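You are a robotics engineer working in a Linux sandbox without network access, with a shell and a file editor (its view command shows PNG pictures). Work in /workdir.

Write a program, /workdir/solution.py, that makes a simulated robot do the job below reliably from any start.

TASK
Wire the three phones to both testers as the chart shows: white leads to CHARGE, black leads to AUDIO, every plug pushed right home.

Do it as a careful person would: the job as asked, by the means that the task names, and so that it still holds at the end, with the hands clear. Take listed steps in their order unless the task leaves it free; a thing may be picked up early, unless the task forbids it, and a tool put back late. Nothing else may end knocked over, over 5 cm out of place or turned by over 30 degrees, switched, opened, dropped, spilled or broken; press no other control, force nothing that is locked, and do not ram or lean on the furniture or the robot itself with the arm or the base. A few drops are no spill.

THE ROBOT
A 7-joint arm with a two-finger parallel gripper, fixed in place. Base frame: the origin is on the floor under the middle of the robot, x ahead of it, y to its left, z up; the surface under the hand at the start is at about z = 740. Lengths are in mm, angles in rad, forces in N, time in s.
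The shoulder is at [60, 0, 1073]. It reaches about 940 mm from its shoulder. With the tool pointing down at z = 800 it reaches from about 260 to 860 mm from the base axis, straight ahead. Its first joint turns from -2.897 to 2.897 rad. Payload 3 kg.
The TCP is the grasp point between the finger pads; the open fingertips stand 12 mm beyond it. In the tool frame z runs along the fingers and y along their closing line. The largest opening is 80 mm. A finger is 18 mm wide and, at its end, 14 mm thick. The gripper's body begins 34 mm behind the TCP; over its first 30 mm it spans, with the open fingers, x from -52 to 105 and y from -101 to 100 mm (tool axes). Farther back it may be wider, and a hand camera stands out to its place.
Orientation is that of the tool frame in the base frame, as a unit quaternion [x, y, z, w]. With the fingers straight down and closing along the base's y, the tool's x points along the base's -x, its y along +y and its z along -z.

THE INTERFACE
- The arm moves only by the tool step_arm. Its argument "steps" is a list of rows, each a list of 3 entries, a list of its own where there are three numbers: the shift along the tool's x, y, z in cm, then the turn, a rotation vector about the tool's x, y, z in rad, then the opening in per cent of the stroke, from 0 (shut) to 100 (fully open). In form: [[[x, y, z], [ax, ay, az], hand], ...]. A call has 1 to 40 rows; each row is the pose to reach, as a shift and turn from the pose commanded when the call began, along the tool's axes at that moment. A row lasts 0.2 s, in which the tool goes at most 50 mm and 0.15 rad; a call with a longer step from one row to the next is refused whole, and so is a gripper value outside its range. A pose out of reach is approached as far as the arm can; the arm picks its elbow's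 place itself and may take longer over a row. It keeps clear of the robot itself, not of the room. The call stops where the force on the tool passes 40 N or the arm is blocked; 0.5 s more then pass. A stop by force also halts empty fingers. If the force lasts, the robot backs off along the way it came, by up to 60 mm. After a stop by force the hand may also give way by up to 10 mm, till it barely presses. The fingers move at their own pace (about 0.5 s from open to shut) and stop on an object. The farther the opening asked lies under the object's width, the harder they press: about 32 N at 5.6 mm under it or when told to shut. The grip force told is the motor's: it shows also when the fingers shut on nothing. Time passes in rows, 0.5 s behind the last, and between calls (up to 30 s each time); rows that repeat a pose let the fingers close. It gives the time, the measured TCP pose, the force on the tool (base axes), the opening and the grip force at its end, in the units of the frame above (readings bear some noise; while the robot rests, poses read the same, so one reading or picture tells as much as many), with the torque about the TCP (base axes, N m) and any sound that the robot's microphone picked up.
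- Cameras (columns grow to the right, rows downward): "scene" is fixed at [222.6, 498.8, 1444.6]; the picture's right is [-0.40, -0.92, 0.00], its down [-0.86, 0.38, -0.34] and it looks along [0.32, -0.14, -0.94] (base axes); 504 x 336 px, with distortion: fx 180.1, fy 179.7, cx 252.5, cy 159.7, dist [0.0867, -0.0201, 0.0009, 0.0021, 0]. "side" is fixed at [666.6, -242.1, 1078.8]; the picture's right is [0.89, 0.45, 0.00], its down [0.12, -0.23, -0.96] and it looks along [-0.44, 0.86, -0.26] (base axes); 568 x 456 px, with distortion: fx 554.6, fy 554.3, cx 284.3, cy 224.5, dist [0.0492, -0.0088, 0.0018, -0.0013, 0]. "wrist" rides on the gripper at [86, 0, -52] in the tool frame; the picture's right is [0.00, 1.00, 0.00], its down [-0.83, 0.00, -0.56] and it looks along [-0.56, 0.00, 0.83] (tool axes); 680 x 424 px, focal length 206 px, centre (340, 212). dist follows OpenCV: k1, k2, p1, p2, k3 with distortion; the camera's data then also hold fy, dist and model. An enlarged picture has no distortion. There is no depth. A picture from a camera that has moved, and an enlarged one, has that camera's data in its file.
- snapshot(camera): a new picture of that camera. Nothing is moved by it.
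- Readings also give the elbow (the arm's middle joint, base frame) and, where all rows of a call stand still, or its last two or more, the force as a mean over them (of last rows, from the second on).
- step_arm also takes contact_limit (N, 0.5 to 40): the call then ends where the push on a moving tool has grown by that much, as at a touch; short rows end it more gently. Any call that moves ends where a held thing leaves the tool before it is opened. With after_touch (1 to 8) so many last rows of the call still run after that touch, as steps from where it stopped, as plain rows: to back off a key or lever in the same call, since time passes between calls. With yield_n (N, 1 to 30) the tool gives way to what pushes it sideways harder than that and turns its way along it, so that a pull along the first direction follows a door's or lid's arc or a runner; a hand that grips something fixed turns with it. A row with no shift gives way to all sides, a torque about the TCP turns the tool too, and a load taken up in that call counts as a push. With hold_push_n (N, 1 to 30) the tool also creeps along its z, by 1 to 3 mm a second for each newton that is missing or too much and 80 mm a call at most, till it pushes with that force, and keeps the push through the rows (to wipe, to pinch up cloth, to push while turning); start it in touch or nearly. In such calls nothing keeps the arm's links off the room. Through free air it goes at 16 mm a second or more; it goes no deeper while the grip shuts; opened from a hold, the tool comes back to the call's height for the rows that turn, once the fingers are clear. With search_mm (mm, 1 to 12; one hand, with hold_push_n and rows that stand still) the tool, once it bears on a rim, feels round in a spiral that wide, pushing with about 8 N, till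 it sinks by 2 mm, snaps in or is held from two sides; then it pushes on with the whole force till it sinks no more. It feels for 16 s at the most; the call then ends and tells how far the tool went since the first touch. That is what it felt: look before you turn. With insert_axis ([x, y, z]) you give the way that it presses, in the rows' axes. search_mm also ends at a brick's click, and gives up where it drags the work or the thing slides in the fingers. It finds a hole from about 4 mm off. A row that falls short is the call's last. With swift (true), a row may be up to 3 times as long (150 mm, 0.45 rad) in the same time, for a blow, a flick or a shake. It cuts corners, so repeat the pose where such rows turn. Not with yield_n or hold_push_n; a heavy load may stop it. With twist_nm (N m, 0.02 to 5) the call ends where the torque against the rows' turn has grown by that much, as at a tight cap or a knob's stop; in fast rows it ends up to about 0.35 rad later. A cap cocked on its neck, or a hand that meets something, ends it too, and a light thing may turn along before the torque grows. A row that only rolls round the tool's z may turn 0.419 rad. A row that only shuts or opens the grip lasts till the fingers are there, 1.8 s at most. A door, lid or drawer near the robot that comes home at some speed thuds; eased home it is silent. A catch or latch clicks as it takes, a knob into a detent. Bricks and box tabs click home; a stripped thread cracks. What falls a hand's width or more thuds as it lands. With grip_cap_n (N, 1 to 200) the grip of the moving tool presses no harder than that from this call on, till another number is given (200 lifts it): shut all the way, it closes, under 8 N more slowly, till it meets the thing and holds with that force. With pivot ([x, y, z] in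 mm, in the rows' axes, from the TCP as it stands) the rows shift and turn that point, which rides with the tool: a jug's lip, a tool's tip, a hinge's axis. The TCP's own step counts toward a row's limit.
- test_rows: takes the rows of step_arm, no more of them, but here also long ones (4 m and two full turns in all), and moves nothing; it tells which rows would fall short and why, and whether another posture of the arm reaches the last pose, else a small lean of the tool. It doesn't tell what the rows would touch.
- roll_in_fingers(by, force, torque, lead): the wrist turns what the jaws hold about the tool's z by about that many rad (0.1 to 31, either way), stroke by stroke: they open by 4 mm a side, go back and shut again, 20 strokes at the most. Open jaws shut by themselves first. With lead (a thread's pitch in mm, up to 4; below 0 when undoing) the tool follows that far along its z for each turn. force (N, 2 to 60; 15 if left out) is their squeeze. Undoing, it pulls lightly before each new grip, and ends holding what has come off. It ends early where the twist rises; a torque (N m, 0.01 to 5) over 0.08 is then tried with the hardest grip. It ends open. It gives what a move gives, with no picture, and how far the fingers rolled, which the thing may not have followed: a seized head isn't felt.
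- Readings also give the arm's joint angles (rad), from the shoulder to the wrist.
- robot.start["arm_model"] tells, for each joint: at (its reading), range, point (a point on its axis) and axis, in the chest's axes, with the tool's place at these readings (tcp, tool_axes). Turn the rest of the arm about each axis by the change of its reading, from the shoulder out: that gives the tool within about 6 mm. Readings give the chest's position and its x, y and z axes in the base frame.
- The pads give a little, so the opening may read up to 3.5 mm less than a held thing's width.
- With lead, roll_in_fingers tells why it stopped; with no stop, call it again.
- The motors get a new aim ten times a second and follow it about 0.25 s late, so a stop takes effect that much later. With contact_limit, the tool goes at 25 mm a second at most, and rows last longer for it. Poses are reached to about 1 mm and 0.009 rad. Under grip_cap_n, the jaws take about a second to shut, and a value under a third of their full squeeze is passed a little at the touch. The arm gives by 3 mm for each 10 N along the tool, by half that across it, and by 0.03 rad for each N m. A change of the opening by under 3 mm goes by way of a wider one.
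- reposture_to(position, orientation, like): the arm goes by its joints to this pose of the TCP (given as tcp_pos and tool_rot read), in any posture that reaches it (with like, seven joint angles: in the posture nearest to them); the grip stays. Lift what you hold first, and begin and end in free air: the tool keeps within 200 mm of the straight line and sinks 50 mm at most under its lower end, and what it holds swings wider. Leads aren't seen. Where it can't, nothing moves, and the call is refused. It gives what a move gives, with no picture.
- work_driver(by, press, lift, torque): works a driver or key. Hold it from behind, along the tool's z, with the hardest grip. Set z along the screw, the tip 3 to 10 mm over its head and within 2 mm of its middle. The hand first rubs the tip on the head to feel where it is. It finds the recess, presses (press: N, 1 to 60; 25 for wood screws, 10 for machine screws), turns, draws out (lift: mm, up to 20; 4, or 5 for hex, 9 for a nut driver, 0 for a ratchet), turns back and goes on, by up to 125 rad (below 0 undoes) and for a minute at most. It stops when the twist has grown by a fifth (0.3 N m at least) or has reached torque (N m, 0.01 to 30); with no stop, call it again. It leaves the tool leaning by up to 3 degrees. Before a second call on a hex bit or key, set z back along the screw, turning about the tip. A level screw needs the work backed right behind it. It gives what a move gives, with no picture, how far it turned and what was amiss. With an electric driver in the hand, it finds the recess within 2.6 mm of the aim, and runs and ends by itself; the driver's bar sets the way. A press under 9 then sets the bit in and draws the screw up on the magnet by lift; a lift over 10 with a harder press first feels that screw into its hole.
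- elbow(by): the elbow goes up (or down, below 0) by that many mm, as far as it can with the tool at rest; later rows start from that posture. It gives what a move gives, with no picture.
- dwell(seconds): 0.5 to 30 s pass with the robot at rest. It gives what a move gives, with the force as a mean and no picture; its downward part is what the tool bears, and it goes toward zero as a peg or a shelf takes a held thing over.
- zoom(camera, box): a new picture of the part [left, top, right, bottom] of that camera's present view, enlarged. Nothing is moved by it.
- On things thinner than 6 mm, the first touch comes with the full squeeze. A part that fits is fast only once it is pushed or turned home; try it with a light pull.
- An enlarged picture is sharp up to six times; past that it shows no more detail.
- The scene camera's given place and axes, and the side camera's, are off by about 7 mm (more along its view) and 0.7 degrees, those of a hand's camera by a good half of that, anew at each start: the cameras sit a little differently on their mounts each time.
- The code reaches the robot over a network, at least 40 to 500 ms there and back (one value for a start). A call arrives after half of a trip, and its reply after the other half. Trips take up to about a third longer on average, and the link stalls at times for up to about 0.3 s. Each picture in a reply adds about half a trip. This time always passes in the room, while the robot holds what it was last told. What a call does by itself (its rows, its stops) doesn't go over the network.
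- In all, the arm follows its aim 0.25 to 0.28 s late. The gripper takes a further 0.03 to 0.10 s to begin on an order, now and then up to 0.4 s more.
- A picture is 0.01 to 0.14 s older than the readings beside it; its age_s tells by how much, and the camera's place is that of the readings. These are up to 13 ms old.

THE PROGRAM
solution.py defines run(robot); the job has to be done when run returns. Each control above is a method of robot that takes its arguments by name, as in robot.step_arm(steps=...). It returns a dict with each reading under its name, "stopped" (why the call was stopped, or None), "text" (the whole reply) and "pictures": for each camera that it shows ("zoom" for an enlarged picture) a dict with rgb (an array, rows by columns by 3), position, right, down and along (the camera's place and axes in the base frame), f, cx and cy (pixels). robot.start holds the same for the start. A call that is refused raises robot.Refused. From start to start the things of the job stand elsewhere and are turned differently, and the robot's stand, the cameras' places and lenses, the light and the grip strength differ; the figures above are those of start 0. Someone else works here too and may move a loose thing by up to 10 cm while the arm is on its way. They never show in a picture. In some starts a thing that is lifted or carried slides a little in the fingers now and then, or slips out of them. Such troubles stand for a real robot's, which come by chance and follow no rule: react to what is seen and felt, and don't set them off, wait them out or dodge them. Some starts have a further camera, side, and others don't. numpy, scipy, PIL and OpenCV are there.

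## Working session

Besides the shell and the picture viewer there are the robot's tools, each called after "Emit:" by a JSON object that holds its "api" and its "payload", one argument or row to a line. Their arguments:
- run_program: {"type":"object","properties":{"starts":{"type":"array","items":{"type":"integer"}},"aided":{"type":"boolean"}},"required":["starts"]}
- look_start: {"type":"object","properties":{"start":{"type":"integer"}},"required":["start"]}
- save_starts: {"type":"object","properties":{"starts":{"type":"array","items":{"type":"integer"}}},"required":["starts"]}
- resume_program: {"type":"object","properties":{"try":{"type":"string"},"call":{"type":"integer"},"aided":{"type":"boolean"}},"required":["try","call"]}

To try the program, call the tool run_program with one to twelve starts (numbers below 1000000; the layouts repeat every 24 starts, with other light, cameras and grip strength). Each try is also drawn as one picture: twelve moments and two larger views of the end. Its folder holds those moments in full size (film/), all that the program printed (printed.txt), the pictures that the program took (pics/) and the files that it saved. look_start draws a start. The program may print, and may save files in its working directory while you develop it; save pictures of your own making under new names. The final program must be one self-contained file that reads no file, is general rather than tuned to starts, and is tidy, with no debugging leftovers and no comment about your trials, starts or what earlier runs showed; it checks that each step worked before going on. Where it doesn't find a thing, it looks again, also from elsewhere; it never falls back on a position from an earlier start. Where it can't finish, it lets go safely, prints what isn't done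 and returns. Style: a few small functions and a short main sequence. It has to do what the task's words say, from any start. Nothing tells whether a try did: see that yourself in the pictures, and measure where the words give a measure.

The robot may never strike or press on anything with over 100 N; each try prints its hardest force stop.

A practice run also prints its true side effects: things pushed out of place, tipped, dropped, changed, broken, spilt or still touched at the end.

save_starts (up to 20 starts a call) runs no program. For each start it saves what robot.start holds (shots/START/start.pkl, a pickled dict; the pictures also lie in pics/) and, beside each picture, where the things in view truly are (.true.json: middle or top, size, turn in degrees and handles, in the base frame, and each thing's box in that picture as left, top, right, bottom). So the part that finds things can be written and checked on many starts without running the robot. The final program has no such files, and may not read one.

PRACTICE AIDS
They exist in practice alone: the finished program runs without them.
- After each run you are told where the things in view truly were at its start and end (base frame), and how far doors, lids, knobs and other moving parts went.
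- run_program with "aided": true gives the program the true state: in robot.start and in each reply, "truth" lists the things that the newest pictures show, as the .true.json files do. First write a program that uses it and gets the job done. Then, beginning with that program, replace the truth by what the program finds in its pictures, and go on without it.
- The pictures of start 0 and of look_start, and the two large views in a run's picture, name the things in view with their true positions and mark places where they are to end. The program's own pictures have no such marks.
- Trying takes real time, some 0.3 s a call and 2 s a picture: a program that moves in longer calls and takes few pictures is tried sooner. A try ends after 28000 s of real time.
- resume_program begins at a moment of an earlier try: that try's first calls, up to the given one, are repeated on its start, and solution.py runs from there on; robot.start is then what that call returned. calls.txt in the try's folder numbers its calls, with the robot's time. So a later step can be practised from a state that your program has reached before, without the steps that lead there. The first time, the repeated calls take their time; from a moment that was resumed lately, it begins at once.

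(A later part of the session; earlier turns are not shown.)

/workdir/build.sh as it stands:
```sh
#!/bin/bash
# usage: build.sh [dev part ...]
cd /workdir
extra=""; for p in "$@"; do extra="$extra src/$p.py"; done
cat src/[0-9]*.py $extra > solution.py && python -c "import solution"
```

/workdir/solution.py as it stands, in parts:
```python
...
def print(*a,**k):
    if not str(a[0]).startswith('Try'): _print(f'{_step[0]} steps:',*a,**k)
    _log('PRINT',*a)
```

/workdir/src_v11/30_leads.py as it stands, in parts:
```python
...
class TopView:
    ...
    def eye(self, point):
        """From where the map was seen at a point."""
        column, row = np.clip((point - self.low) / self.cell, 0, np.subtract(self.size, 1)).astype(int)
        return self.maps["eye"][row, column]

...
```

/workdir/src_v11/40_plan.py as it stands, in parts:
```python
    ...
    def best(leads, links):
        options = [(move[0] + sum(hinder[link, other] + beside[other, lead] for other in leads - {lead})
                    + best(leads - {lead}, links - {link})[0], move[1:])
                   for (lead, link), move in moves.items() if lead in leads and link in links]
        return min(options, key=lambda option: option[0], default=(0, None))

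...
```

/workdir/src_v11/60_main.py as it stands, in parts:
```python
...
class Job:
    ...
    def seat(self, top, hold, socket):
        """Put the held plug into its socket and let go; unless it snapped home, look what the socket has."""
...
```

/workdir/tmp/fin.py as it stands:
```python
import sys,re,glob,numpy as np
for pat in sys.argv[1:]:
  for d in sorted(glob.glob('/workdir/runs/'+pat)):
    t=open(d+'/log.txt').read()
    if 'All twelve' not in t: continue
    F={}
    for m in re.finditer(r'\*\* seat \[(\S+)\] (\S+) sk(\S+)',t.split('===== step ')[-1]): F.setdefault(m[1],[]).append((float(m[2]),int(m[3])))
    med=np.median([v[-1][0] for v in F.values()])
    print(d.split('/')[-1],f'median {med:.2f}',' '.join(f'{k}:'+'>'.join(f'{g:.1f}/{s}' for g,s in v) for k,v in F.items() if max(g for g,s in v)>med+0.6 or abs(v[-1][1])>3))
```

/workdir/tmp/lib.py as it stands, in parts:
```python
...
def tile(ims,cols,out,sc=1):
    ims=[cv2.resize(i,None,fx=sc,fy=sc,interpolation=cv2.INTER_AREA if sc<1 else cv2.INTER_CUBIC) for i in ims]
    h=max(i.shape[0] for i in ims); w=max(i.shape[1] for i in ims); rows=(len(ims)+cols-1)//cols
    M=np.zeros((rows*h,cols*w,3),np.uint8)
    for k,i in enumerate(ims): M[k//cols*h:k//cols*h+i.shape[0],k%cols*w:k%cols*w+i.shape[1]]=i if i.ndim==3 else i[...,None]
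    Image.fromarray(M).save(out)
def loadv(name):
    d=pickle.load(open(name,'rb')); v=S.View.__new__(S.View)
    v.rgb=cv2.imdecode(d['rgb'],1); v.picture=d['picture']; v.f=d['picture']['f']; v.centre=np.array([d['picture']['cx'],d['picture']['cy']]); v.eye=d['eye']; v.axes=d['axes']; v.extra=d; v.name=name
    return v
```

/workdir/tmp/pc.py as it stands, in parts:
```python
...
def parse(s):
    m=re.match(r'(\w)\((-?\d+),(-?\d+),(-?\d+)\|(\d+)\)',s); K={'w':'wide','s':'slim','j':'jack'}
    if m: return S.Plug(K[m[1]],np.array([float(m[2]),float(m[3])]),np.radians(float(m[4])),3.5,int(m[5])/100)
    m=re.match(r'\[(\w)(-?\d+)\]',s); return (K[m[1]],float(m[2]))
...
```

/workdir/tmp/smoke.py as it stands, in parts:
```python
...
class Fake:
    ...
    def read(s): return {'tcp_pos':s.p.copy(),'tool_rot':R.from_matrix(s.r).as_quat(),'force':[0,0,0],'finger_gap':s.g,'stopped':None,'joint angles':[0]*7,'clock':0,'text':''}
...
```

Emit:
{"api": "run_program", "payload": {
  "starts": [268,271,272,274,276,278,279,280,283,284,285,286]
}}

```text
start 268: the program ran to its end; ended at 740 s after 488 calls; force stops 0; side effects: none; picture: runs/029_start268/film.png
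truly, at the start (base frame, mm): white usb lead middle [70.0, 681.0, 742.0]; wide white plug middle [167.0, 764.0, 744.0], turned -59.0 degrees; slim white plug middle [189.0, 728.0, 743.0], turned -59.0 degrees; white usb lead middle [160.0, 572.0, 742.0]; wide white plug middle [264.0, 646.0, 744.0], turned -64.0 degrees; slim white plug middle [282.0, 608.0, 743.0], turned -64.0 degrees; white usb lead middle [232.0, 439.0, 742.0]; wide white plug middle [295.0, 549.0, 744.0], turned -39.0 degrees; slim white plug middle [327.0, 522.0, 743.0], turned -39.0 degrees; black audio lead middle [284.0, 386.0, 742.0]; black plug middle [366.0, 487.0, 744.0], turned -48.0 degrees; black plug middle [394.0, 456.0, 744.0], turned -48.0 degrees; black audio lead middle [365.0, 321.0, 742.0]; black plug middle [419.0, 439.0, 744.0], turned -34.0 degrees; black plug middle [454.0, 416.0, 744.0], turned -34.0 degrees; black audio lead middle [403.0, 241.0, 742.0]
truly, at the end (base frame, mm): white usb lead middle [309.0, 546.0, 767.0]; wide white plug middle [258.0, 694.0, 775.0], turned -45.0 degrees; slim white plug middle [457.0, 496.0, 774.0], turned -45.0 degrees; white usb lead middle [228.0, 552.0, 754.0]; wide white plug middle [281.0, 671.0, 775.0], turned -43.0 degrees; slim white plug middle [335.0, 618.0, 775.0], turned -45.0 degrees; white usb lead middle [239.0, 556.0, 757.0]; wide white plug middle [236.0, 717.0, 775.0], turned -44.0 degrees; slim white plug middle [396.0, 557.0, 775.0], turned -46.0 degrees; black audio lead middle [391.0, 420.0, 757.0]; black plug middle [418.0, 540.0, 775.0], turned -45.0 degrees; black plug middle [563.0, 394.0, 775.0], turned -45.0 degrees; black audio lead middle [402.0, 383.0, 756.0]; black plug middle [479.0, 479.0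, 775.0], turned -43.0 degrees; black plug middle [518.0, 439.0, 775.0], turned -45.0 degrees; black audio lead middle [389.0, 440.0, 761.0]
13 steps: All twelve plugs are home.

start 271: the program ran to its end; ended at 1315 s after 760 calls; force stops 0; side effects: none; picture: runs/029_start271/film.png
truly, at the start (base frame, mm): white usb lead middle [126.0, 535.0, 742.0]; wide white plug middle [207.0, 632.0, 744.0], turned -48.0 degrees; slim white plug middle [235.0, 601.0, 743.0], turned -48.0 degrees; white usb lead middle [154.0, 459.0, 742.0]; wide white plug middle [264.0, 523.0, 744.0], turned -71.0 degrees; slim white plug middle [278.0, 483.0, 743.0], turned -71.0 degrees; white usb lead middle [270.0, 382.0, 742.0]; wide white plug middle [364.0, 467.0, 744.0], turned -58.0 degrees; slim white plug middle [387.0, 432.0, 743.0], turned -58.0 degrees; black audio lead middle [380.0, 232.0, 743.0]; black plug middle [398.0, 360.0, 744.0], turned -22.0 degrees; black plug middle [436.0, 349.0, 744.0], turned -21.0 degrees; black audio lead middle [409.0, 229.0, 744.0]; black plug middle [493.0, 327.0, 744.0], turned -46.0 degrees; black plug middle [521.0, 296.0, 744.0], turned -49.0 degrees; black audio lead middle [605.0, 158.0, 742.0]
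truly, at the end (base frame, mm): white usb lead middle [331.0, 445.0, 764.0]; wide white plug middle [294.0, 588.0, 775.0], turned -45.0 degrees; slim white plug middle [492.0, 390.0, 775.0], turned -48.0 degrees; white usb lead middle [251.0, 459.0, 752.0]; wide white plug middle [316.0, 565.0, 775.0], turned -45.0 degrees; slim white plug middle [371.0, 511.0, 774.0], turned -45.0 degrees; white usb lead middle [281.0, 448.0, 758.0]; wide white plug middle [271.0, 611.0, 775.0], turned -45.0 degrees; slim white plug middle [432.0, 450.0, 775.0], turned -45.0 degrees; black audio lead middle [438.0, 327.0, 760.0]; black plug middle [453.0, 433.0, 775.0], turned -45.0 degrees; black plug middle [598.0, 288.0, 775.0], turned -46.0 degrees; black audio lead middle [438.0, 323.0, 761.0]; black plug middle [393.0, 494.0, 775.0], turned -44.0 degrees; black plug middle [576.0, 310.0, 775.0], turned -45.0 degrees; black audio lead middle [424.0, 309.0, 755.0]
21 steps: All twelve plugs are home.

start 272: the program ran to its end; ended at 912 s after 516 calls; force stops 0; side effects: none; picture: runs/029_start272/film.png
truly, at the start (base frame, mm): white usb lead middle [487.0, -106.0, 742.0]; wide white plug middle [577.0, -195.0, 744.0], turned -145.0 degrees; slim white plug middle [543.0, -220.0, 743.0], turned -145.0 degrees; white usb lead middle [330.0, -223.0, 742.0]; wide white plug middle [431.0, -299.0, 744.0], turned -138.0 degrees; slim white plug middle [403.0, -327.0, 743.0], turned -136.0 degrees; white usb lead middle [425.0, -229.0, 742.0]; wide white plug middle [511.0, -322.0, 744.0], turned -146.0 degrees; slim white plug middle [477.0, -345.0, 743.0], turned -148.0 degrees; black audio lead middle [237.0, -368.0, 744.0]; black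 plug middle [367.0, -386.0, 744.0], turned -106.0 degrees; black plug middle [353.0, -424.0, 744.0], turned -113.0 degrees; black audio lead middle [189.0, -383.0, 742.0]; black plug middle [294.0, -457.0, 744.0], turned -128.0 degrees; black plug middle [269.0, -487.0, 744.0], turned -134.0 degrees; black audio lead middle [187.0, -547.0, 742.0]
truly, at the end (base frame, mm): white usb lead middle [421.0, -316.0, 759.0]; wide white plug middle [587.0, -294.0, 775.0], turned -133.0 degrees; slim white plug middle [390.0, -492.0, 775.0], turned -137.0 degrees; white usb lead middle [447.0, -283.0, 758.0]; wide white plug middle [611.0, -271.0, 775.0], turned -135.0 degrees; slim white plug middle [451.0, -432.0, 775.0], turned -135.0 degrees; white usb lead middle [457.0, -252.0, 755.0]; wide white plug middle [566.0, -316.0, 775.0], turned -135.0 degrees; slim white plug middle [512.0, -371.0, 775.0], turned -135.0 degrees; black audio lead middle [278.0, -444.0, 757.0]; black plug middle [434.0, -453.0, 775.0], turned -135.0 degrees; black plug middle [288.0, -599.0, 775.0], turned -135.0 degrees; black audio lead middle [282.0, -431.0, 754.0]; black plug middle [373.0, -514.0, 775.0], turned -135.0 degrees; black plug middle [333.0, -554.0, 775.0], turned -135.0 degrees; black audio lead middle [326.0, -407.0, 760.0]
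14 steps: All twelve plugs are home.

start 274: the program ran to its end; ended at 680 s after 436 calls; force stops 0; side effects: none; picture: runs/029_start274/film.png
truly, at the start (base frame, mm): white usb lead middle [188.0, 433.0, 743.0]; wide white plug middle [257.0, 540.0, 744.0], turned -35.0 degrees; slim white plug middle [285.0, 515.0, 743.0], turned -40.0 degrees; white usb lead middle [227.0, 497.0, 742.0]; wide white plug middle [278.0, 614.0, 744.0], turned -33.0 degrees; slim white plug middle [313.0, 591.0, 743.0], turned -33.0 degrees; white usb lead middle [276.0, 447.0, 742.0]; wide white plug middle [346.0, 553.0, 744.0], turned -41.0 degrees; slim white plug middle [377.0, 525.0, 743.0], turned -43.0 degrees; black audio lead middle [317.0, 338.0, 742.0]; black plug middle [380.0, 452.0, 744.0], turned -38.0 degrees; black plug middle [413.0, 426.0, 744.0], turned -38.0 degrees; black audio lead middle [393.0, 265.0, 742.0]; black plug middle [476.0, 366.0, 744.0], turned -49.0 degrees; black plug middle [503.0, 334.0, 744.0], turned -49.0 degrees; black audio lead middle [483.0, 221.0, 742.0]
truly, at the end (base frame, mm): white usb lead middle [272.0, 510.0, 754.0]; wide white plug middle [316.0, 636.0, 775.0], turned -45.0 degrees; slim white plug middle [371.0, 581.0, 774.0], turned -45.0 degrees; white usb lead middle [320.0, 490.0, 759.0]; wide white plug middle [293.0, 659.0, 775.0], turned -45.0 degrees; slim white plug middle [493.0, 460.0, 775.0], turned -45.0 degrees; white usb lead middle [274.0, 521.0, 757.0]; wide white plug middle [271.0, 681.0, 775.0], turned -44.0 degrees; slim white plug middle [431.0, 522.0, 775.0], turned -46.0 degrees; black audio lead middle [407.0, 396.0, 757.0]; black plug middle [393.0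, 564.0, 775.0], turned -44.0 degrees; black plug middle [576.0, 381.0, 775.0], turned -45.0 degrees; black audio lead middle [438.0, 342.0, 754.0]; black plug middle [515.0, 443.0, 775.0], turned -44.0 degrees; black plug middle [554.0, 404.0, 775.0], turned -45.0 degrees; black audio lead middle [454.0, 358.0, 760.0]
12 steps: All twelve plugs are home.

start 276: the program ran to its end; ended at 859 s after 575 calls; force stops 0; side effects: none; picture: runs/029_start276/film.png
truly, at the start (base frame, mm): white usb lead middle [301.0, 462.0, 744.0]; wide white plug middle [360.0, 574.0, 744.0], turned -39.0 degrees; slim white plug middle [393.0, 550.0, 744.0], turned -36.0 degrees; white usb lead middle [343.0, 523.0, 745.0]; wide white plug middle [409.0, 629.0, 744.0], turned -43.0 degrees; slim white plug middle [440.0, 600.0, 743.0], turned -43.0 degrees; white usb lead middle [365.0, 495.0, 743.0]; wide white plug middle [464.0, 575.0, 744.0], turned -61.0 degrees; slim white plug middle [484.0, 538.0, 743.0], turned -58.0 degrees; black audio lead middle [420.0, 385.0, 742.0]; black plug middle [507.0, 482.0, 744.0], turned -51.0 degrees; black plug middle [533.0, 449.0, 744.0], turned -51.0 degrees; black audio lead middle [486.0, 334.0, 742.0]; black plug middle [580.0, 423.0, 744.0], turned -56.0 degrees; black plug middle [604.0, 388.0, 744.0], turned -56.0 degrees; black audio lead middle [613.0, 230.0, 742.0]
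truly, at the end (base frame, mm): white usb lead middle [432.0, 537.0, 760.0]; wide white plug middle [400.0, 694.0, 775.0], turned -45.0 degrees; slim white plug middle [598.0, 496.0, 775.0], turned -47.0 degrees; white usb lead middle [379.0, 568.0, 753.0]; wide white plug middle [423.0, 670.0, 775.0], turned -42.0 degrees; slim white plug middle [477.0, 617.0, 775.0], turned -44.0 degrees; white usb lead middle [384.0, 575.0, 756.0]; wide white plug middle [377.0, 717.0, 774.0], turned -45.0 degrees; slim white plug middle [538.0, 556.0, 775.0], turned -46.0 degrees; black audio lead middle [534.0, 415.0, 758.0]; black plug middle [560.0, 539.0, 775.0], turned -45.0 degrees; black plug middle [705.0, 394.0, 775.0], turned -45.0 degrees; black audio lead middle [555.0, 402.0, 760.0]; black plug middle [620.0, 479.0, 775.0], turned -45.0 degrees; black plug middle [660.0, 439.0, 775.0], turned -45.0 degrees; black audio lead middle [532.0, 441.0, 760.0]
15 steps: All twelve plugs are home.

start 278: the program ran to its end; ended at 1041 s after 685 calls; force stops 0; side effects: none; picture: runs/029_start278/film.png
truly, at the start (base frame, mm): white usb lead middle [56.0, 513.0, 743.0]; wide white plug middle [99.0, 635.0, 744.0], turned -28.0 degrees; slim white plug middle [132.0, 611.0, 743.0], turned -31.0 degrees; white usb lead middle [83.0, 508.0, 744.0]; wide white plug middle [178.0, 591.0, 744.0], turned -54.0 degrees; slim white plug middle [200.0, 556.0, 743.0], turned -58.0 degrees; white usb lead middle [188.0, 463.0, 742.0]; wide white plug middle [286.0, 543.0, 744.0], turned -60.0 degrees; slim white plug middle [307.0, 507.0, 743.0], turned -60.0 degrees; black audio lead middle [271.0, 368.0, 744.0]; black plug middle [341.0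, 476.0, 744.0], turned -42.0 degrees; black plug middle [374.0, 450.0, 744.0], turned -45.0 degrees; black audio lead middle [276.0, 342.0, 743.0]; black plug middle [392.0, 394.0, 744.0], turned -77.0 degrees; black plug middle [407.0, 357.0, 744.0], turned -70.0 degrees; black audio lead middle [512.0, 307.0, 742.0]
truly, at the end (base frame, mm): white usb lead middle [212.0, 506.0, 754.0]; wide white plug middle [245.0, 636.0, 775.0], turned -45.0 degrees; slim white plug middle [300.0, 582.0, 775.0], turned -45.0 degrees; white usb lead middle [247.0, 493.0, 757.0]; wide white plug middle [222.0, 659.0, 774.0], turned -47.0 degrees; slim white plug middle [422.0, 460.0, 775.0], turned -45.0 degrees; white usb lead middle [214.0, 519.0, 754.0]; wide white plug middle [200.0, 681.0, 775.0], turned -45.0 degrees; slim white plug middle [361.0, 521.0, 775.0], turned -45.0 degrees; black audio lead middle [369.0, 357.0, 754.0]; black plug middle [383.0, 504.0, 775.0], turned -45.0 degrees; black plug middle [528.0, 359.0, 775.0], turned -45.0 degrees; black audio lead middle [364.0, 347.0, 755.0]; black plug middle [443.0, 443.0, 775.0], turned -45.0 degrees; black plug middle [483.0, 404.0, 775.0], turned -45.0 degrees; black audio lead middle [341.0, 393.0, 760.0]
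19 steps: All twelve plugs are home.

start 279: the program ran to its end; ended at 1094 s after 658 calls; force stops 0; side effects: none; picture: runs/029_start279/film.png
truly, at the start (base frame, mm): white usb lead middle [240.0, 559.0, 742.0]; wide white plug middle [312.0, 664.0, 744.0], turned -44.0 degrees; slim white plug middle [342.0, 635.0, 743.0], turned -44.0 degrees; white usb lead middle [280.0, 481.0, 742.0]; wide white plug middle [348.0, 587.0, 744.0], turned -42.0 degrees; slim white plug middle [379.0, 559.0, 743.0], turned -42.0 degrees; white usb lead middle [383.0, 405.0, 743.0]; wide white plug middle [418.0, 524.0, 744.0], turned -34.0 degrees; slim white plug middle [460.0, 509.0, 743.0], turned -27.0 degrees; black audio lead middle [356.0, 375.0, 743.0]; black plug middle [451.0, 438.0, 744.0], turned -87.0 degrees; black plug middle [496.0, 403.0, 744.0], turned -68.0 degrees; black audio lead middle [453.0, 302.0, 742.0]; black plug middle [540.0, 399.0, 744.0], turned -51.0 degrees; black plug middle [566.0, 366.0, 744.0], turned -51.0 degrees; black audio lead middle [559.0, 232.0, 742.0]
truly, at the end (base frame, mm): white usb lead middle [343.0, 524.0, 755.0]; wide white plug middle [342.0, 681.0, 775.0], turned -43.0 degrees; slim white plug middle [501.0, 522.0, 774.0], turned -50.0 degrees; white usb lead middle [396.0, 485.0, 755.0]; wide white plug middle [364.0, 659.0, 775.0], turned -45.0 degrees; slim white plug middle [563.0, 461.0, 775.0], turned -45.0 degrees; white usb lead middle [355.0, 504.0, 754.0]; wide white plug middle [387.0, 636.0, 775.0], turned -44.0 degrees; slim white plug middle [441.0, 583.0, 775.0], turned -45.0 degrees; black audio lead middle [518.0, 429.0, 770.0]; black plug middle [524.0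, 505.0, 775.0], turned 104.0 degrees; black plug middle [669.0, 359.0, 775.0], turned -45.0 degrees; black audio lead middle [492.0, 385.0, 755.0]; black plug middle [584.0, 444.0, 775.0], turned -45.0 degrees; black plug middle [624.0, 404.0, 775.0], turned -45.0 degrees; black audio lead middle [489.0, 408.0, 758.0]
16 steps: All twelve plugs are home.

start 280: the program ran to its end; ended at 668 s after 466 calls; force stops 0; side effects: none; picture: runs/029_start280/film.png
truly, at the start (base frame, mm): white usb lead middle [431.0, 269.0, 740.0]; wide white plug middle [554.0, 299.0, 744.0], turned -86.0 degrees; slim white plug middle [557.0, 257.0, 743.0], turned -86.0 degrees; white usb lead middle [553.0, 280.0, 743.0]; wide white plug middle [680.0, 273.0, 744.0], turned -105.0 degrees; slim white plug middle [669.0, 233.0, 743.0], turned -105.0 degrees; white usb lead middle [562.0, 196.0, 742.0]; wide white plug middle [688.0, 196.0, 744.0], turned -100.0 degrees; slim white plug middle [682.0, 154.0, 743.0], turned -100.0 degrees; black audio lead middle [506.0, 68.0, 742.0]; black plug middle [636.0, 74.0, 744.0], turned -97.0 degrees; black plug middle [631.0, 32.0, 744.0], turned -97.0 degrees; black audio lead middle [565.0, -42.0, 742.0]; black plug middle [687.0, 3.0, 744.0], turned -79.0 degrees; black plug middle [695.0, -39.0, 744.0], turned -79.0 degrees; black audio lead middle [552.0, -189.0, 742.0]
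truly, at the end (base frame, mm): white usb lead middle [613.0, 227.0, 757.0]; wide white plug middle [723.0, 340.0, 775.0], turned -90.0 degrees; slim white plug middle [724.0, 113.0, 775.0], turned -90.0 degrees; white usb lead middle [621.0, 167.0, 757.0]; wide white plug middle [723.0, 308.0, 775.0], turned -91.0 degrees; slim white plug middle [724.0, 26.0, 775.0], turned -90.0 degrees; white usb lead middle [601.0, 241.0, 754.0]; wide white plug middle [724.0, 276.0, 775.0], turned -90.0 degrees; slim white plug middle [724.0, 200.0, 775.0], turned -92.0 degrees; black audio lead middle [610.0, -13.0, 756.0]; black plug middle [727.0, 85.0, 775.0], turned -90.0 degrees; black plug middle [727.0, -120.0, 775.0], turned -90.0 degrees; black audio lead middle [603.0, -45.0, 754.0]; black plug middle [727.0, 0.0, 775.0], turned -90.0 degrees; black plug middle [727.0, -56.0, 775.0], turned -90.0 degrees; black audio lead middle [636.0, 39.0, 762.0]
13 steps: All twelve plugs are home.

start 283: the program ran to its end; ended at 1103 s after 709 calls; force stops 0; side effects: none; picture: runs/029_start283/film.png
truly, at the start (base frame, mm): white usb lead middle [126.0, 503.0, 742.0]; wide white plug middle [159.0, 626.0, 744.0], turned -24.0 degrees; slim white plug middle [197.0, 609.0, 743.0], turned -24.0 degrees; white usb lead middle [191.0, 451.0, 743.0]; wide white plug middle [230.0, 567.0, 744.0], turned -33.0 degrees; slim white plug middle [267.0, 556.0, 743.0], turned -30.0 degrees; white usb lead middle [217.0, 399.0, 743.0]; wide white plug middle [311.0, 484.0, 744.0], turned -56.0 degrees; slim white plug middle [333.0, 449.0, 743.0], turned -58.0 degrees; black audio lead middle [287.0, 271.0, 743.0]; black plug middle [356.0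, 388.0, 744.0], turned -33.0 degrees; black plug middle [368.0, 363.0, 744.0], turned -36.0 degrees; black audio lead middle [331.0, 258.0, 743.0]; black plug middle [432.0, 337.0, 744.0], turned -55.0 degrees; black plug middle [453.0, 307.0, 744.0], turned -64.0 degrees; black audio lead middle [425.0, 173.0, 742.0]
truly, at the end (base frame, mm): white usb lead middle [313.0, 479.0, 765.0]; wide white plug middle [258.0, 623.0, 775.0], turned -43.0 degrees; slim white plug middle [457.0, 425.0, 774.0], turned -45.0 degrees; white usb lead middle [226.0, 488.0, 754.0]; wide white plug middle [281.0, 601.0, 775.0], turned -45.0 degrees; slim white plug middle [335.0, 547.0, 775.0], turned -46.0 degrees; white usb lead middle [268.0, 482.0, 755.0]; wide white plug middle [235.0, 646.0, 774.0], turned -45.0 degrees; slim white plug middle [396.0, 486.0, 774.0], turned -45.0 degrees; black audio lead middle [393.0, 358.0, 757.0]; black plug middle [418.0, 469.0, 775.0], turned -45.0 degrees; black plug middle [563.0, 323.0, 775.0], turned -45.0 degrees; black audio lead middle [387.0, 342.0, 756.0]; black plug middle [479.0, 408.0, 775.0], turned -44.0 degrees; black plug middle [518.0, 369.0, 775.0], turned -45.0 degrees; black audio lead middle [386.0, 370.0, 759.0]
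19 steps: All twelve plugs are home.

start 284: the program ran to its end; ended at 1049 s after 535 calls; force stops 0; side effects: none; picture: runs/029_start284/film.png
truly, at the start (base frame, mm): white usb lead middle [106.0, 570.0, 743.0]; wide white plug middle [135.0, 695.0, 744.0], turned -19.0 degrees; slim white plug middle [173.0, 676.0, 743.0], turned -24.0 degrees; white usb lead middle [156.0, 511.0, 743.0]; wide white plug middle [235.0, 599.0, 744.0], turned -55.0 degrees; slim white plug middle [273.0, 577.0, 743.0], turned -49.0 degrees; white usb lead middle [200.0, 440.0, 742.0]; wide white plug middle [284.0, 536.0, 744.0], turned -51.0 degrees; slim white plug middle [310.0, 504.0, 743.0], turned -51.0 degrees; black audio lead middle [280.0, 398.0, 742.0]; black plug middle [363.0, 498.0, 744.0], turned -49.0 degrees; black plug middle [391.0, 466.0, 744.0], turned -49.0 degrees; black audio lead middle [345.0, 352.0, 742.0]; black plug middle [423.0, 456.0, 744.0], turned -46.0 degrees; black plug middle [452.0, 426.0, 744.0], turned -46.0 degrees; black audio lead middle [355.0, 255.0, 742.0]
truly, at the end (base frame, mm): white usb lead middle [301.0, 541.0, 764.0]; wide white plug middle [258.0, 694.0, 775.0], turned -45.0 degrees; slim white plug middle [458.0, 496.0, 775.0], turned -45.0 degrees; white usb lead middle [264.0, 538.0, 756.0]; wide white plug middle [281.0, 672.0, 775.0], turned -45.0 degrees; slim white plug middle [335.0, 618.0, 775.0], turned -45.0 degrees; white usb lead middle [279.0, 545.0, 756.0]; wide white plug middle [235.0, 717.0, 775.0], turned -45.0 degrees; slim white plug middle [397.0, 556.0, 775.0], turned -44.0 degrees; black audio lead middle [405.0, 393.0, 757.0]; black plug middle [418.0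, 540.0, 775.0], turned -45.0 degrees; black plug middle [563.0, 394.0, 775.0], turned -45.0 degrees; black audio lead middle [417.0, 364.0, 753.0]; black plug middle [479.0, 478.0, 775.0], turned -44.0 degrees; black plug middle [518.0, 439.0, 775.0], turned -45.0 degrees; black audio lead middle [393.0, 438.0, 759.0]
13 steps: All twelve plugs are home.

start 285: the program ran to its end; ended at 706 s after 481 calls; force stops 0; side effects: none; picture: runs/029_start285/film.png
truly, at the start (base frame, mm): white usb lead middle [72.0, 630.0, 742.0]; wide white plug middle [120.0, 747.0, 744.0], turned -32.0 degrees; slim white plug middle [156.0, 725.0, 743.0], turned -32.0 degrees; white usb lead middle [108.0, 571.0, 742.0]; wide white plug middle [176.0, 678.0, 744.0], turned -42.0 degrees; slim white plug middle [207.0, 650.0, 743.0], turned -42.0 degrees; white usb lead middle [175.0, 537.0, 742.0]; wide white plug middle [249.0, 640.0, 744.0], turned -45.0 degrees; slim white plug middle [278.0, 611.0, 743.0], turned -45.0 degrees; black audio lead middle [239.0, 474.0, 744.0]; black plug middle [298.0, 587.0, 744.0], turned -37.0 degrees; black plug middle [332.0, 562.0, 744.0], turned -37.0 degrees; black audio lead middle [192.0, 429.0, 742.0]; black plug middle [289.0, 517.0, 744.0], turned -57.0 degrees; black plug middle [312.0, 481.0, 744.0], turned -57.0 degrees; black audio lead middle [464.0, 302.0, 742.0]
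truly, at the end (base frame, mm): white usb lead middle [210.0, 600.0, 758.0]; wide white plug middle [187.0, 765.0, 774.0], turned -46.0 degrees; slim white plug middle [386.0, 567.0, 775.0], turned -45.0 degrees; white usb lead middle [143.0, 639.0, 754.0]; wide white plug middle [210.0, 742.0, 775.0], turned -45.0 degrees; slim white plug middle [265.0, 688.0, 775.0], turned -45.0 degrees; white usb lead middle [177.0, 624.0, 756.0]; wide white plug middle [165.0, 787.0, 775.0], turned -45.0 degrees; slim white plug middle [325.0, 628.0, 775.0], turned -45.0 degrees; black audio lead middle [307.0, 497.0, 756.0]; black plug middle [286.0, 671.0, 775.0], turned -44.0 degrees; black plug middle [470.0, 487.0, 775.0], turned -45.0 degrees; black audio lead middle [343.0, 442.0, 754.0]; black plug middle [448.0, 510.0, 775.0], turned -45.0 degrees; black plug middle [408.0, 550.0, 775.0], turned -45.0 degrees; black audio lead middle [349.0, 460.0, 760.0]
12 steps: All twelve plugs are home.

start 286: the program ran to its end; ended at 908 s after 576 calls; force stops 0; side effects: none; picture: runs/029_start286/film.png
truly, at the start (base frame, mm): white usb lead middle [746.0, -158.0, 742.0]; wide white plug middle [870.0, -182.0, 744.0], turned -111.0 degrees; slim white plug middle [856.0, -221.0, 743.0], turned -111.0 degrees; white usb lead middle [565.0, -96.0, 742.0]; wide white plug middle [645.0, -195.0, 744.0], turned -151.0 degrees; slim white plug middle [609.0, -215.0, 743.0], turned -151.0 degrees; white usb lead middle [486.0, -195.0, 742.0]; wide white plug middle [584.0, -276.0, 744.0], turned -139.0 degrees; slim white plug middle [552.0, -304.0, 743.0], turned -139.0 degrees; black audio lead middle [395.0, -278.0, 742.0]; black plug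 middle [510.0, -343.0, 744.0], turned -127.0 degrees; black plug middle [487.0, -366.0, 744.0], turned -130.0 degrees; black audio lead middle [372.0, -304.0, 753.0]; black plug middle [455.0, -407.0, 744.0], turned -136.0 degrees; black plug middle [426.0, -414.0, 744.0], turned -137.0 degrees; black audio lead middle [331.0, -475.0, 742.0]
truly, at the end (base frame, mm): white usb lead middle [588.0, -282.0, 769.0]; wide white plug middle [729.0, -223.0, 775.0], turned -135.0 degrees; slim white plug middle [531.0, -422.0, 775.0], turned -136.0 degrees; white usb lead middle [594.0, -186.0, 753.0]; wide white plug middle [707.0, -246.0, 774.0], turned -135.0 degrees; slim white plug middle [652.0, -300.0, 774.0], turned -136.0 degrees; white usb lead middle [586.0, -211.0, 758.0]; wide white plug middle [751.0, -201.0, 775.0], turned -129.0 degrees; slim white plug middle [592.0, -361.0, 775.0], turned -136.0 degrees; black audio lead middle [432.0, -365.0, 757.0]; black plug middle [575.0, -383.0, 775.0], turned -135.0 degrees; black plug middle [429.0, -528.0, 775.0], turned -135.0 degrees; black audio lead middle [419.0, -364.0, 754.0]; black plug middle [514.0, -444.0, 775.0], turned -135.0 degrees; black plug middle [475.0, -483.0, 775.0], turned -135.0 degrees; black audio lead middle [463.0, -346.0, 766.0]
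15 steps: All twelve plugs are home.
```

```bash
cd /workdir/tmp; python fin.py '029*' | cut -c1-220; python steps.py '029_start279:0-17' '029_start286:14-17' '029_start271:0-22'| cut -c1-200; cat gv.py; ls ../runs/029_start279 | tail -5
```

```text
029_start268 median -0.10 
029_start271 median -0.15 
029_start272 median -0.15 w230:0.5/0 w198:0.5/2
029_start274 median 0.00 
029_start276 median -0.05 w230:1.0/-7>0.3/1 w198:1.2/0>0.0/1 w166:0.8/5 s-83:1.0/-3>-0.1/-3
029_start278 median -0.20 
029_start279 median -0.15 w166:0.5/0 s3:0.4/-5
029_start280 median -0.15 w198:0.5/0
029_start283 median 0.15 w230:0.9/0>0.6/1 w166:0.9/1>0.2/1
029_start284 median -0.10 w230:1.4/7>1.3/-1>0.4/0 w166:1.0/2>0.7/0
029_start285 median -0.10 w198:1.5/-3>0.9/-3>0.6/0
029_start286 median -0.10 w230:0.7/5 w166:0.9/2>0.0/-1
##### 029_start279 16 steps ['PRINT All twelve plugs are home.']
1 w(-57,66,11|100)>[w166] x100 S 
2 s(-37,28,23|100)>[s89] x100 
3 w(-33,238,-2|93)>[w230] x100 S 
4 s(-32,195,0|82)>[s3] x100 
5 j(-61,-112,-6|93)>[j-110] x88 
6 j(-64,-153,2|86)>[j-166] x98 
7 w(-61,159,0|81)>[w198] x91 e-8,20  
8 s(-60,117,2|100)>[s-83] x100 
9 j(-140,29,136|58)>[j62] x58@z12.9 PLUG sk0.30 e-8,-12 c12 !the fingers shut to 2.2 mm 
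10 j(-40,-207,2|83)>[j-198] x98 
11 j(-35,-246,11|70)>[j62] x97 
12 j(-89,-37,-48|60)>[j-230] x65 e32,0 c193 ROOM ROOM !the fingers came down on something 
13 j(-86,-39,-45|77)>[j-230] x82 e12,8 c196 ROOM 
14 j(-11,-36,-86|54)>[j-24] x74 CABLE sk0.15 e4,-12  
15 j(-44,9,-32|76)>[j-24] x62@z11.9 e4,16  S S S pushed False False  S pushed False False  !the plug did not go in [j-24]None [j-24]None [j-24]None 
16 j(-48,-24,-15|88)>[j-24] x78 (12 seats)
##### 029_start286 15 steps ['PRINT All twelve plugs are home.']
14 j(-57,-214,2|84)>[j-198] x89 e8,16  
15 j(12,-319,-11|81)>[j62] x97 sk0.30  [w166]0.90 PUSH (13 seats)
##### 029_start271 21 steps ['PRINT All twelve plugs are home.']
1 s(-86,129,-28|100)>[s89] x100 
2 w(-67,168,-28|99)>[w166] x100 
3 j(-91,-34,23|94)>[j-24] x98 
4 j(-69,-67,34|95)>[j-230] x97 
5 w(-30,289,-4|94)>[w198] x100 
6 s(-29,250,26|100)>[s-83] x100 sk-0.45  S 
7 s(-45,19,-13|89)>[s3] x91 PLUG sk0.15  
8 w(-35,60,-15|94)>[w230] x100 sk0.15  S 
9 s(-63,-16,-37|61)>[s3] x91 sk-0.45 e12,8  S 
10 EXTRA j(-20,-140,32|83)>[j-110] x98 CABLE sk-0.15 e0,12 c143 ROOM ROOM !the fingers came down on something 
11 EXTRA j(-19,-141,30|80)>[j-110] x99 CABLE e0,8 c61 !the fingers shut to 0.0 mm 
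12 j(-19,-142,30|79)>[j-110] x99 CABLE sk-0.90 e-12,0  !the lead is caught, or has slipped o 
13 j(34,-284,19|91)>[j-166] x99 CABLE  
14 j(-46,-227,30|68)>[j-166] x87 e0,-20  
15 j(46,-326,9|95)>[j-110] x97 sk0.60  
16 j(-13,-168,22|52)>[j-198] ODD x74@z6.5 CABLE sk-0.90 e-12,4  !the lead is caught, or has slipped o 
17 j(-13,-176,2|51)>[j-198] ODD x91 CABLE e4,-12 c55 
18 j(-72,-86,49|96)>[j62] x87@z8.5 e0,4  DOWN8.2 
19 j(-95,-68,62|90)>[j62] x92@z7.8 c22 S S 
20 j(-11,-197,17|65)>[j-198] x98 CABLE  
21 j(-58,-258,5|82)>[j-198] x98 PUSH (13 seats)
import sys; sys.path.insert(0,'/workdir/tmp')
from lib import *
ims=[]
for a in sys.argv[1:]:
    d,st,tag=a.split(':')[:3]; fs=sorted(glob.glob(f'/workdir/runs/{d}/v{int(st):02d}_*{tag}.pkl'))
    for f in fs[:int(a.split(':')[3]) if a.count(':')>2 else 1]:
        im=loadv(f).rgb.copy(); cv2.putText(im,a,(5,20),0,0.6,(255,0,255),2); ims.append(im)
tile(ims,3,'/tmp/a.png',0.7)
v16_0649_seat.pkl
v16_0651_seat.pkl
v16_0653_seat.pkl
v16_0655_seat.pkl
v16_0657_seat.pkl
```

View /workdir/runs/029_start279/film.png

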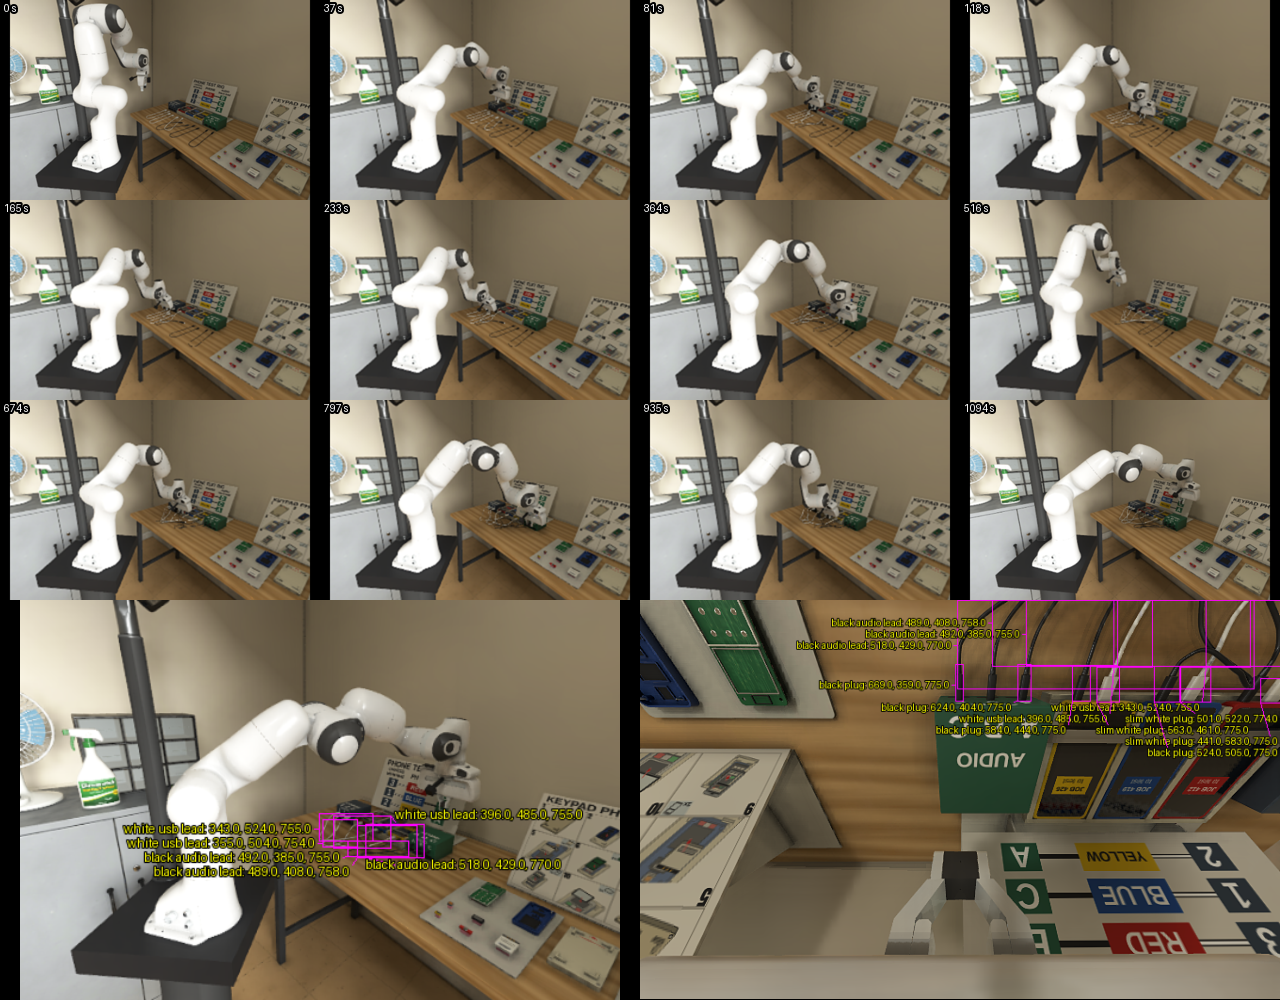

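```bash
cd /workdir/tmp; cat > sv3.py <<'E'
from lib import *
ims=[]
for a in sys.argv[1:]:
    d,y=a.split(':'); y=float(y); best=None
    for f in sorted(glob.glob(f'/workdir/runs/{d}/v*seat.pkl')):
        v=loadv(f)
        if abs(v.eye[1]-y)<8: best=v
    im=best.rgb.copy(); cv2.putText(im,a,(5,20),0,0.6,(255,0,255),2); ims.append(im)
tile(ims,2,'/tmp/a.png',0.9)
E
python sv3.py 029_start279:-24 029_start286:230 029_start276:166 029_start284:198
```

```text
(no output)
```

View /tmp/a.png

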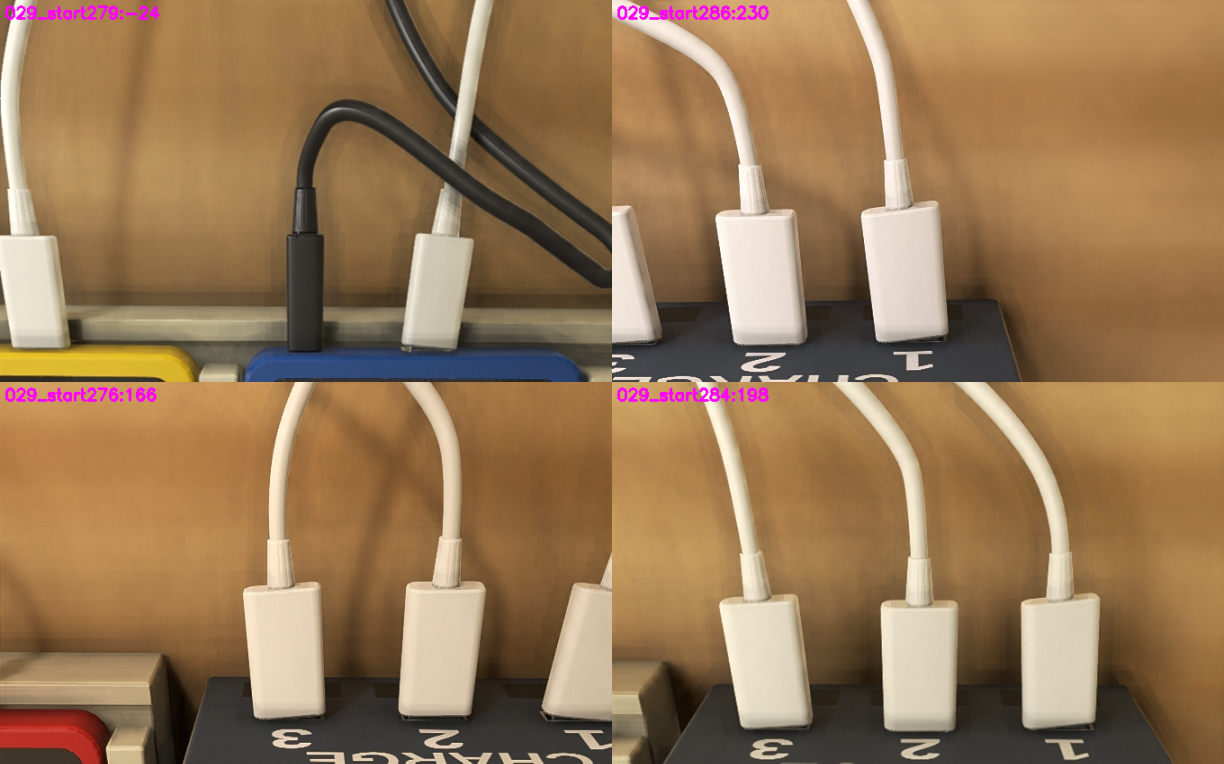

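```bash
cd /workdir; ./build.sh; awk 'length>120{print FILENAME": "FNR": "length": "$0}' src/[0-9]*.py; python -m pyflakes solution.py 2>&1 | head; python - <<'E'
import ast,re
s=open('/workdir/solution.py').read(); t=ast.parse(s)
names=[n.name for n in ast.walk(t) if isinstance(n,(ast.FunctionDef,ast.ClassDef))]+[x.id for n in t.body if isinstance(n,ast.Assign) for tg in n.targets for x in ast.walk(tg) if isinstance(x,ast.Name)]
print('unused',[n for n in names if len(re.findall(r'\b'+n+r'\b',s))<2])
print(sorted([(n.end_lineno-n.lineno+1,n.name) for n in ast.walk(t) if isinstance(n,ast.FunctionDef)])[-8:], len(s.splitlines()))
for f in ast.walk(t):
    if isinstance(f,ast.FunctionDef):
        st={x.id for x in ast.walk(f) if isinstance(x,ast.Name) and isinstance(x.ctx,ast.Store)}|{a.arg for a in f.args.args}; ld={x.id for x in ast.walk(f) if isinstance(x,ast.Name) and isinstance(x.ctx,ast.Load)}
        if st-ld-{'_'}: print(f.name,st-ld-{'_'})
E
```

```text
src/20_rig.py: 85: 122:             face = view.sample(sheet(mouth(socket), Y, Z, span(u.max() + reach, cell), span(v.max() + reach, cell)), pale)
src/20_rig.py: 126: 122:                                            (-50, 0.55, -0.15, 65, 70), (-190, -0.55, 0, 75, 55), (-198, 0, 0.25, 70, 50)):
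src/20_rig.py: 175: 127:         phones, sure = best_order([[view.sample(sheet([0, y, 38], Y, Z, [-32, -18, -12, 12, 22], [-2, 0, 2]), tint).mean() / 50
src/30_leads.py: 67: 141:         mirrored = [np.clip(2 * n - i, 0, len(i.swapaxes(0, k)) - 1) for k, (n, i) in enumerate(zip(nearest, np.indices(nearest.shape[1:])))]
src/30_leads.py: 92: 123:         return cv2.remap(self.maps[name], rows, None, cv2.INTER_LINEAR).ravel()[:cells.size // 2].reshape(cells.shape[:-1])
src/30_leads.py: 124: 123:     near.maps = {name: np.minimum(np.minimum(*filled), np.maximum(left[name], right[name])) for name in ("white", "black")}
src/30_leads.py: 199: 122:     for points, _, _, parents in trace(top, BUILDS[plug.kind].colour, plug.root, plug.heading + np.pi, length, 100)[::-1]:
src/30_leads.py: 235: 129:         row[:] = [min((costs + (np.linalg.norm(points - root, axis=1) - 3).clip(0) / 2 + 5 * abs(wrap(headings - heading))).min()
src/40_plan.py: 37: 122:     """Maps of the bench from above `y`, and beside the testers if plugs are missing: the sharpest, and a seamless one."""
src/50_work.py: 67: 122:     mingled = np.max([near.at(build.colour, cable + side * left) for side in (-6.5, -5, -3.5, 3.5, 5, 6.5)], axis=0) > 0.4
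src/50_work.py: 215: 122:             swept = top.at("taken", patch(np.linspace(plug.grip, grip, int(shift)), plug.heading, span(12, 1), [0])).sum()
src/50_work.py: 224: 121:     tipped = [pose for pose in ((lifted(end, 66), end_rot @ turn(X, roll)) for roll in rolls) if hand.can(*pose, seated)]
src/50_work.py: 299: 126:                    for xs, half in ((np.arange(-build.length, -9), build.width / 2), (-build.length - np.arange(4, 10), 2.3)))
src/50_work.py: 303: 125:     skew, shift = max(itertools.product(span(0.3, 0.02), span(1.5, 0.5)), key=lambda pose: contrast(pose) - 2 * abs(pose[0]))
src/50_work.py: 310: 126:     models = np.interp(xs + gaps[:, None] - rear, [-BOOT - 0.3, -BOOT + 0.3, -0.4, 0.4], [CABLE_WIDTH, 4.4, 5.4, build.width])
python3.13: No module named pyflakes
unused []
[(22, 'plug_scores'), (22, 'stereo'), (23, 'spot_sockets'), (24, 'fit_in_view'), (25, 'trace'), (28, 'insert'), (28, 'set_aside'), (29, 'read_chart')] 1347
draw_out {'rot'}
```

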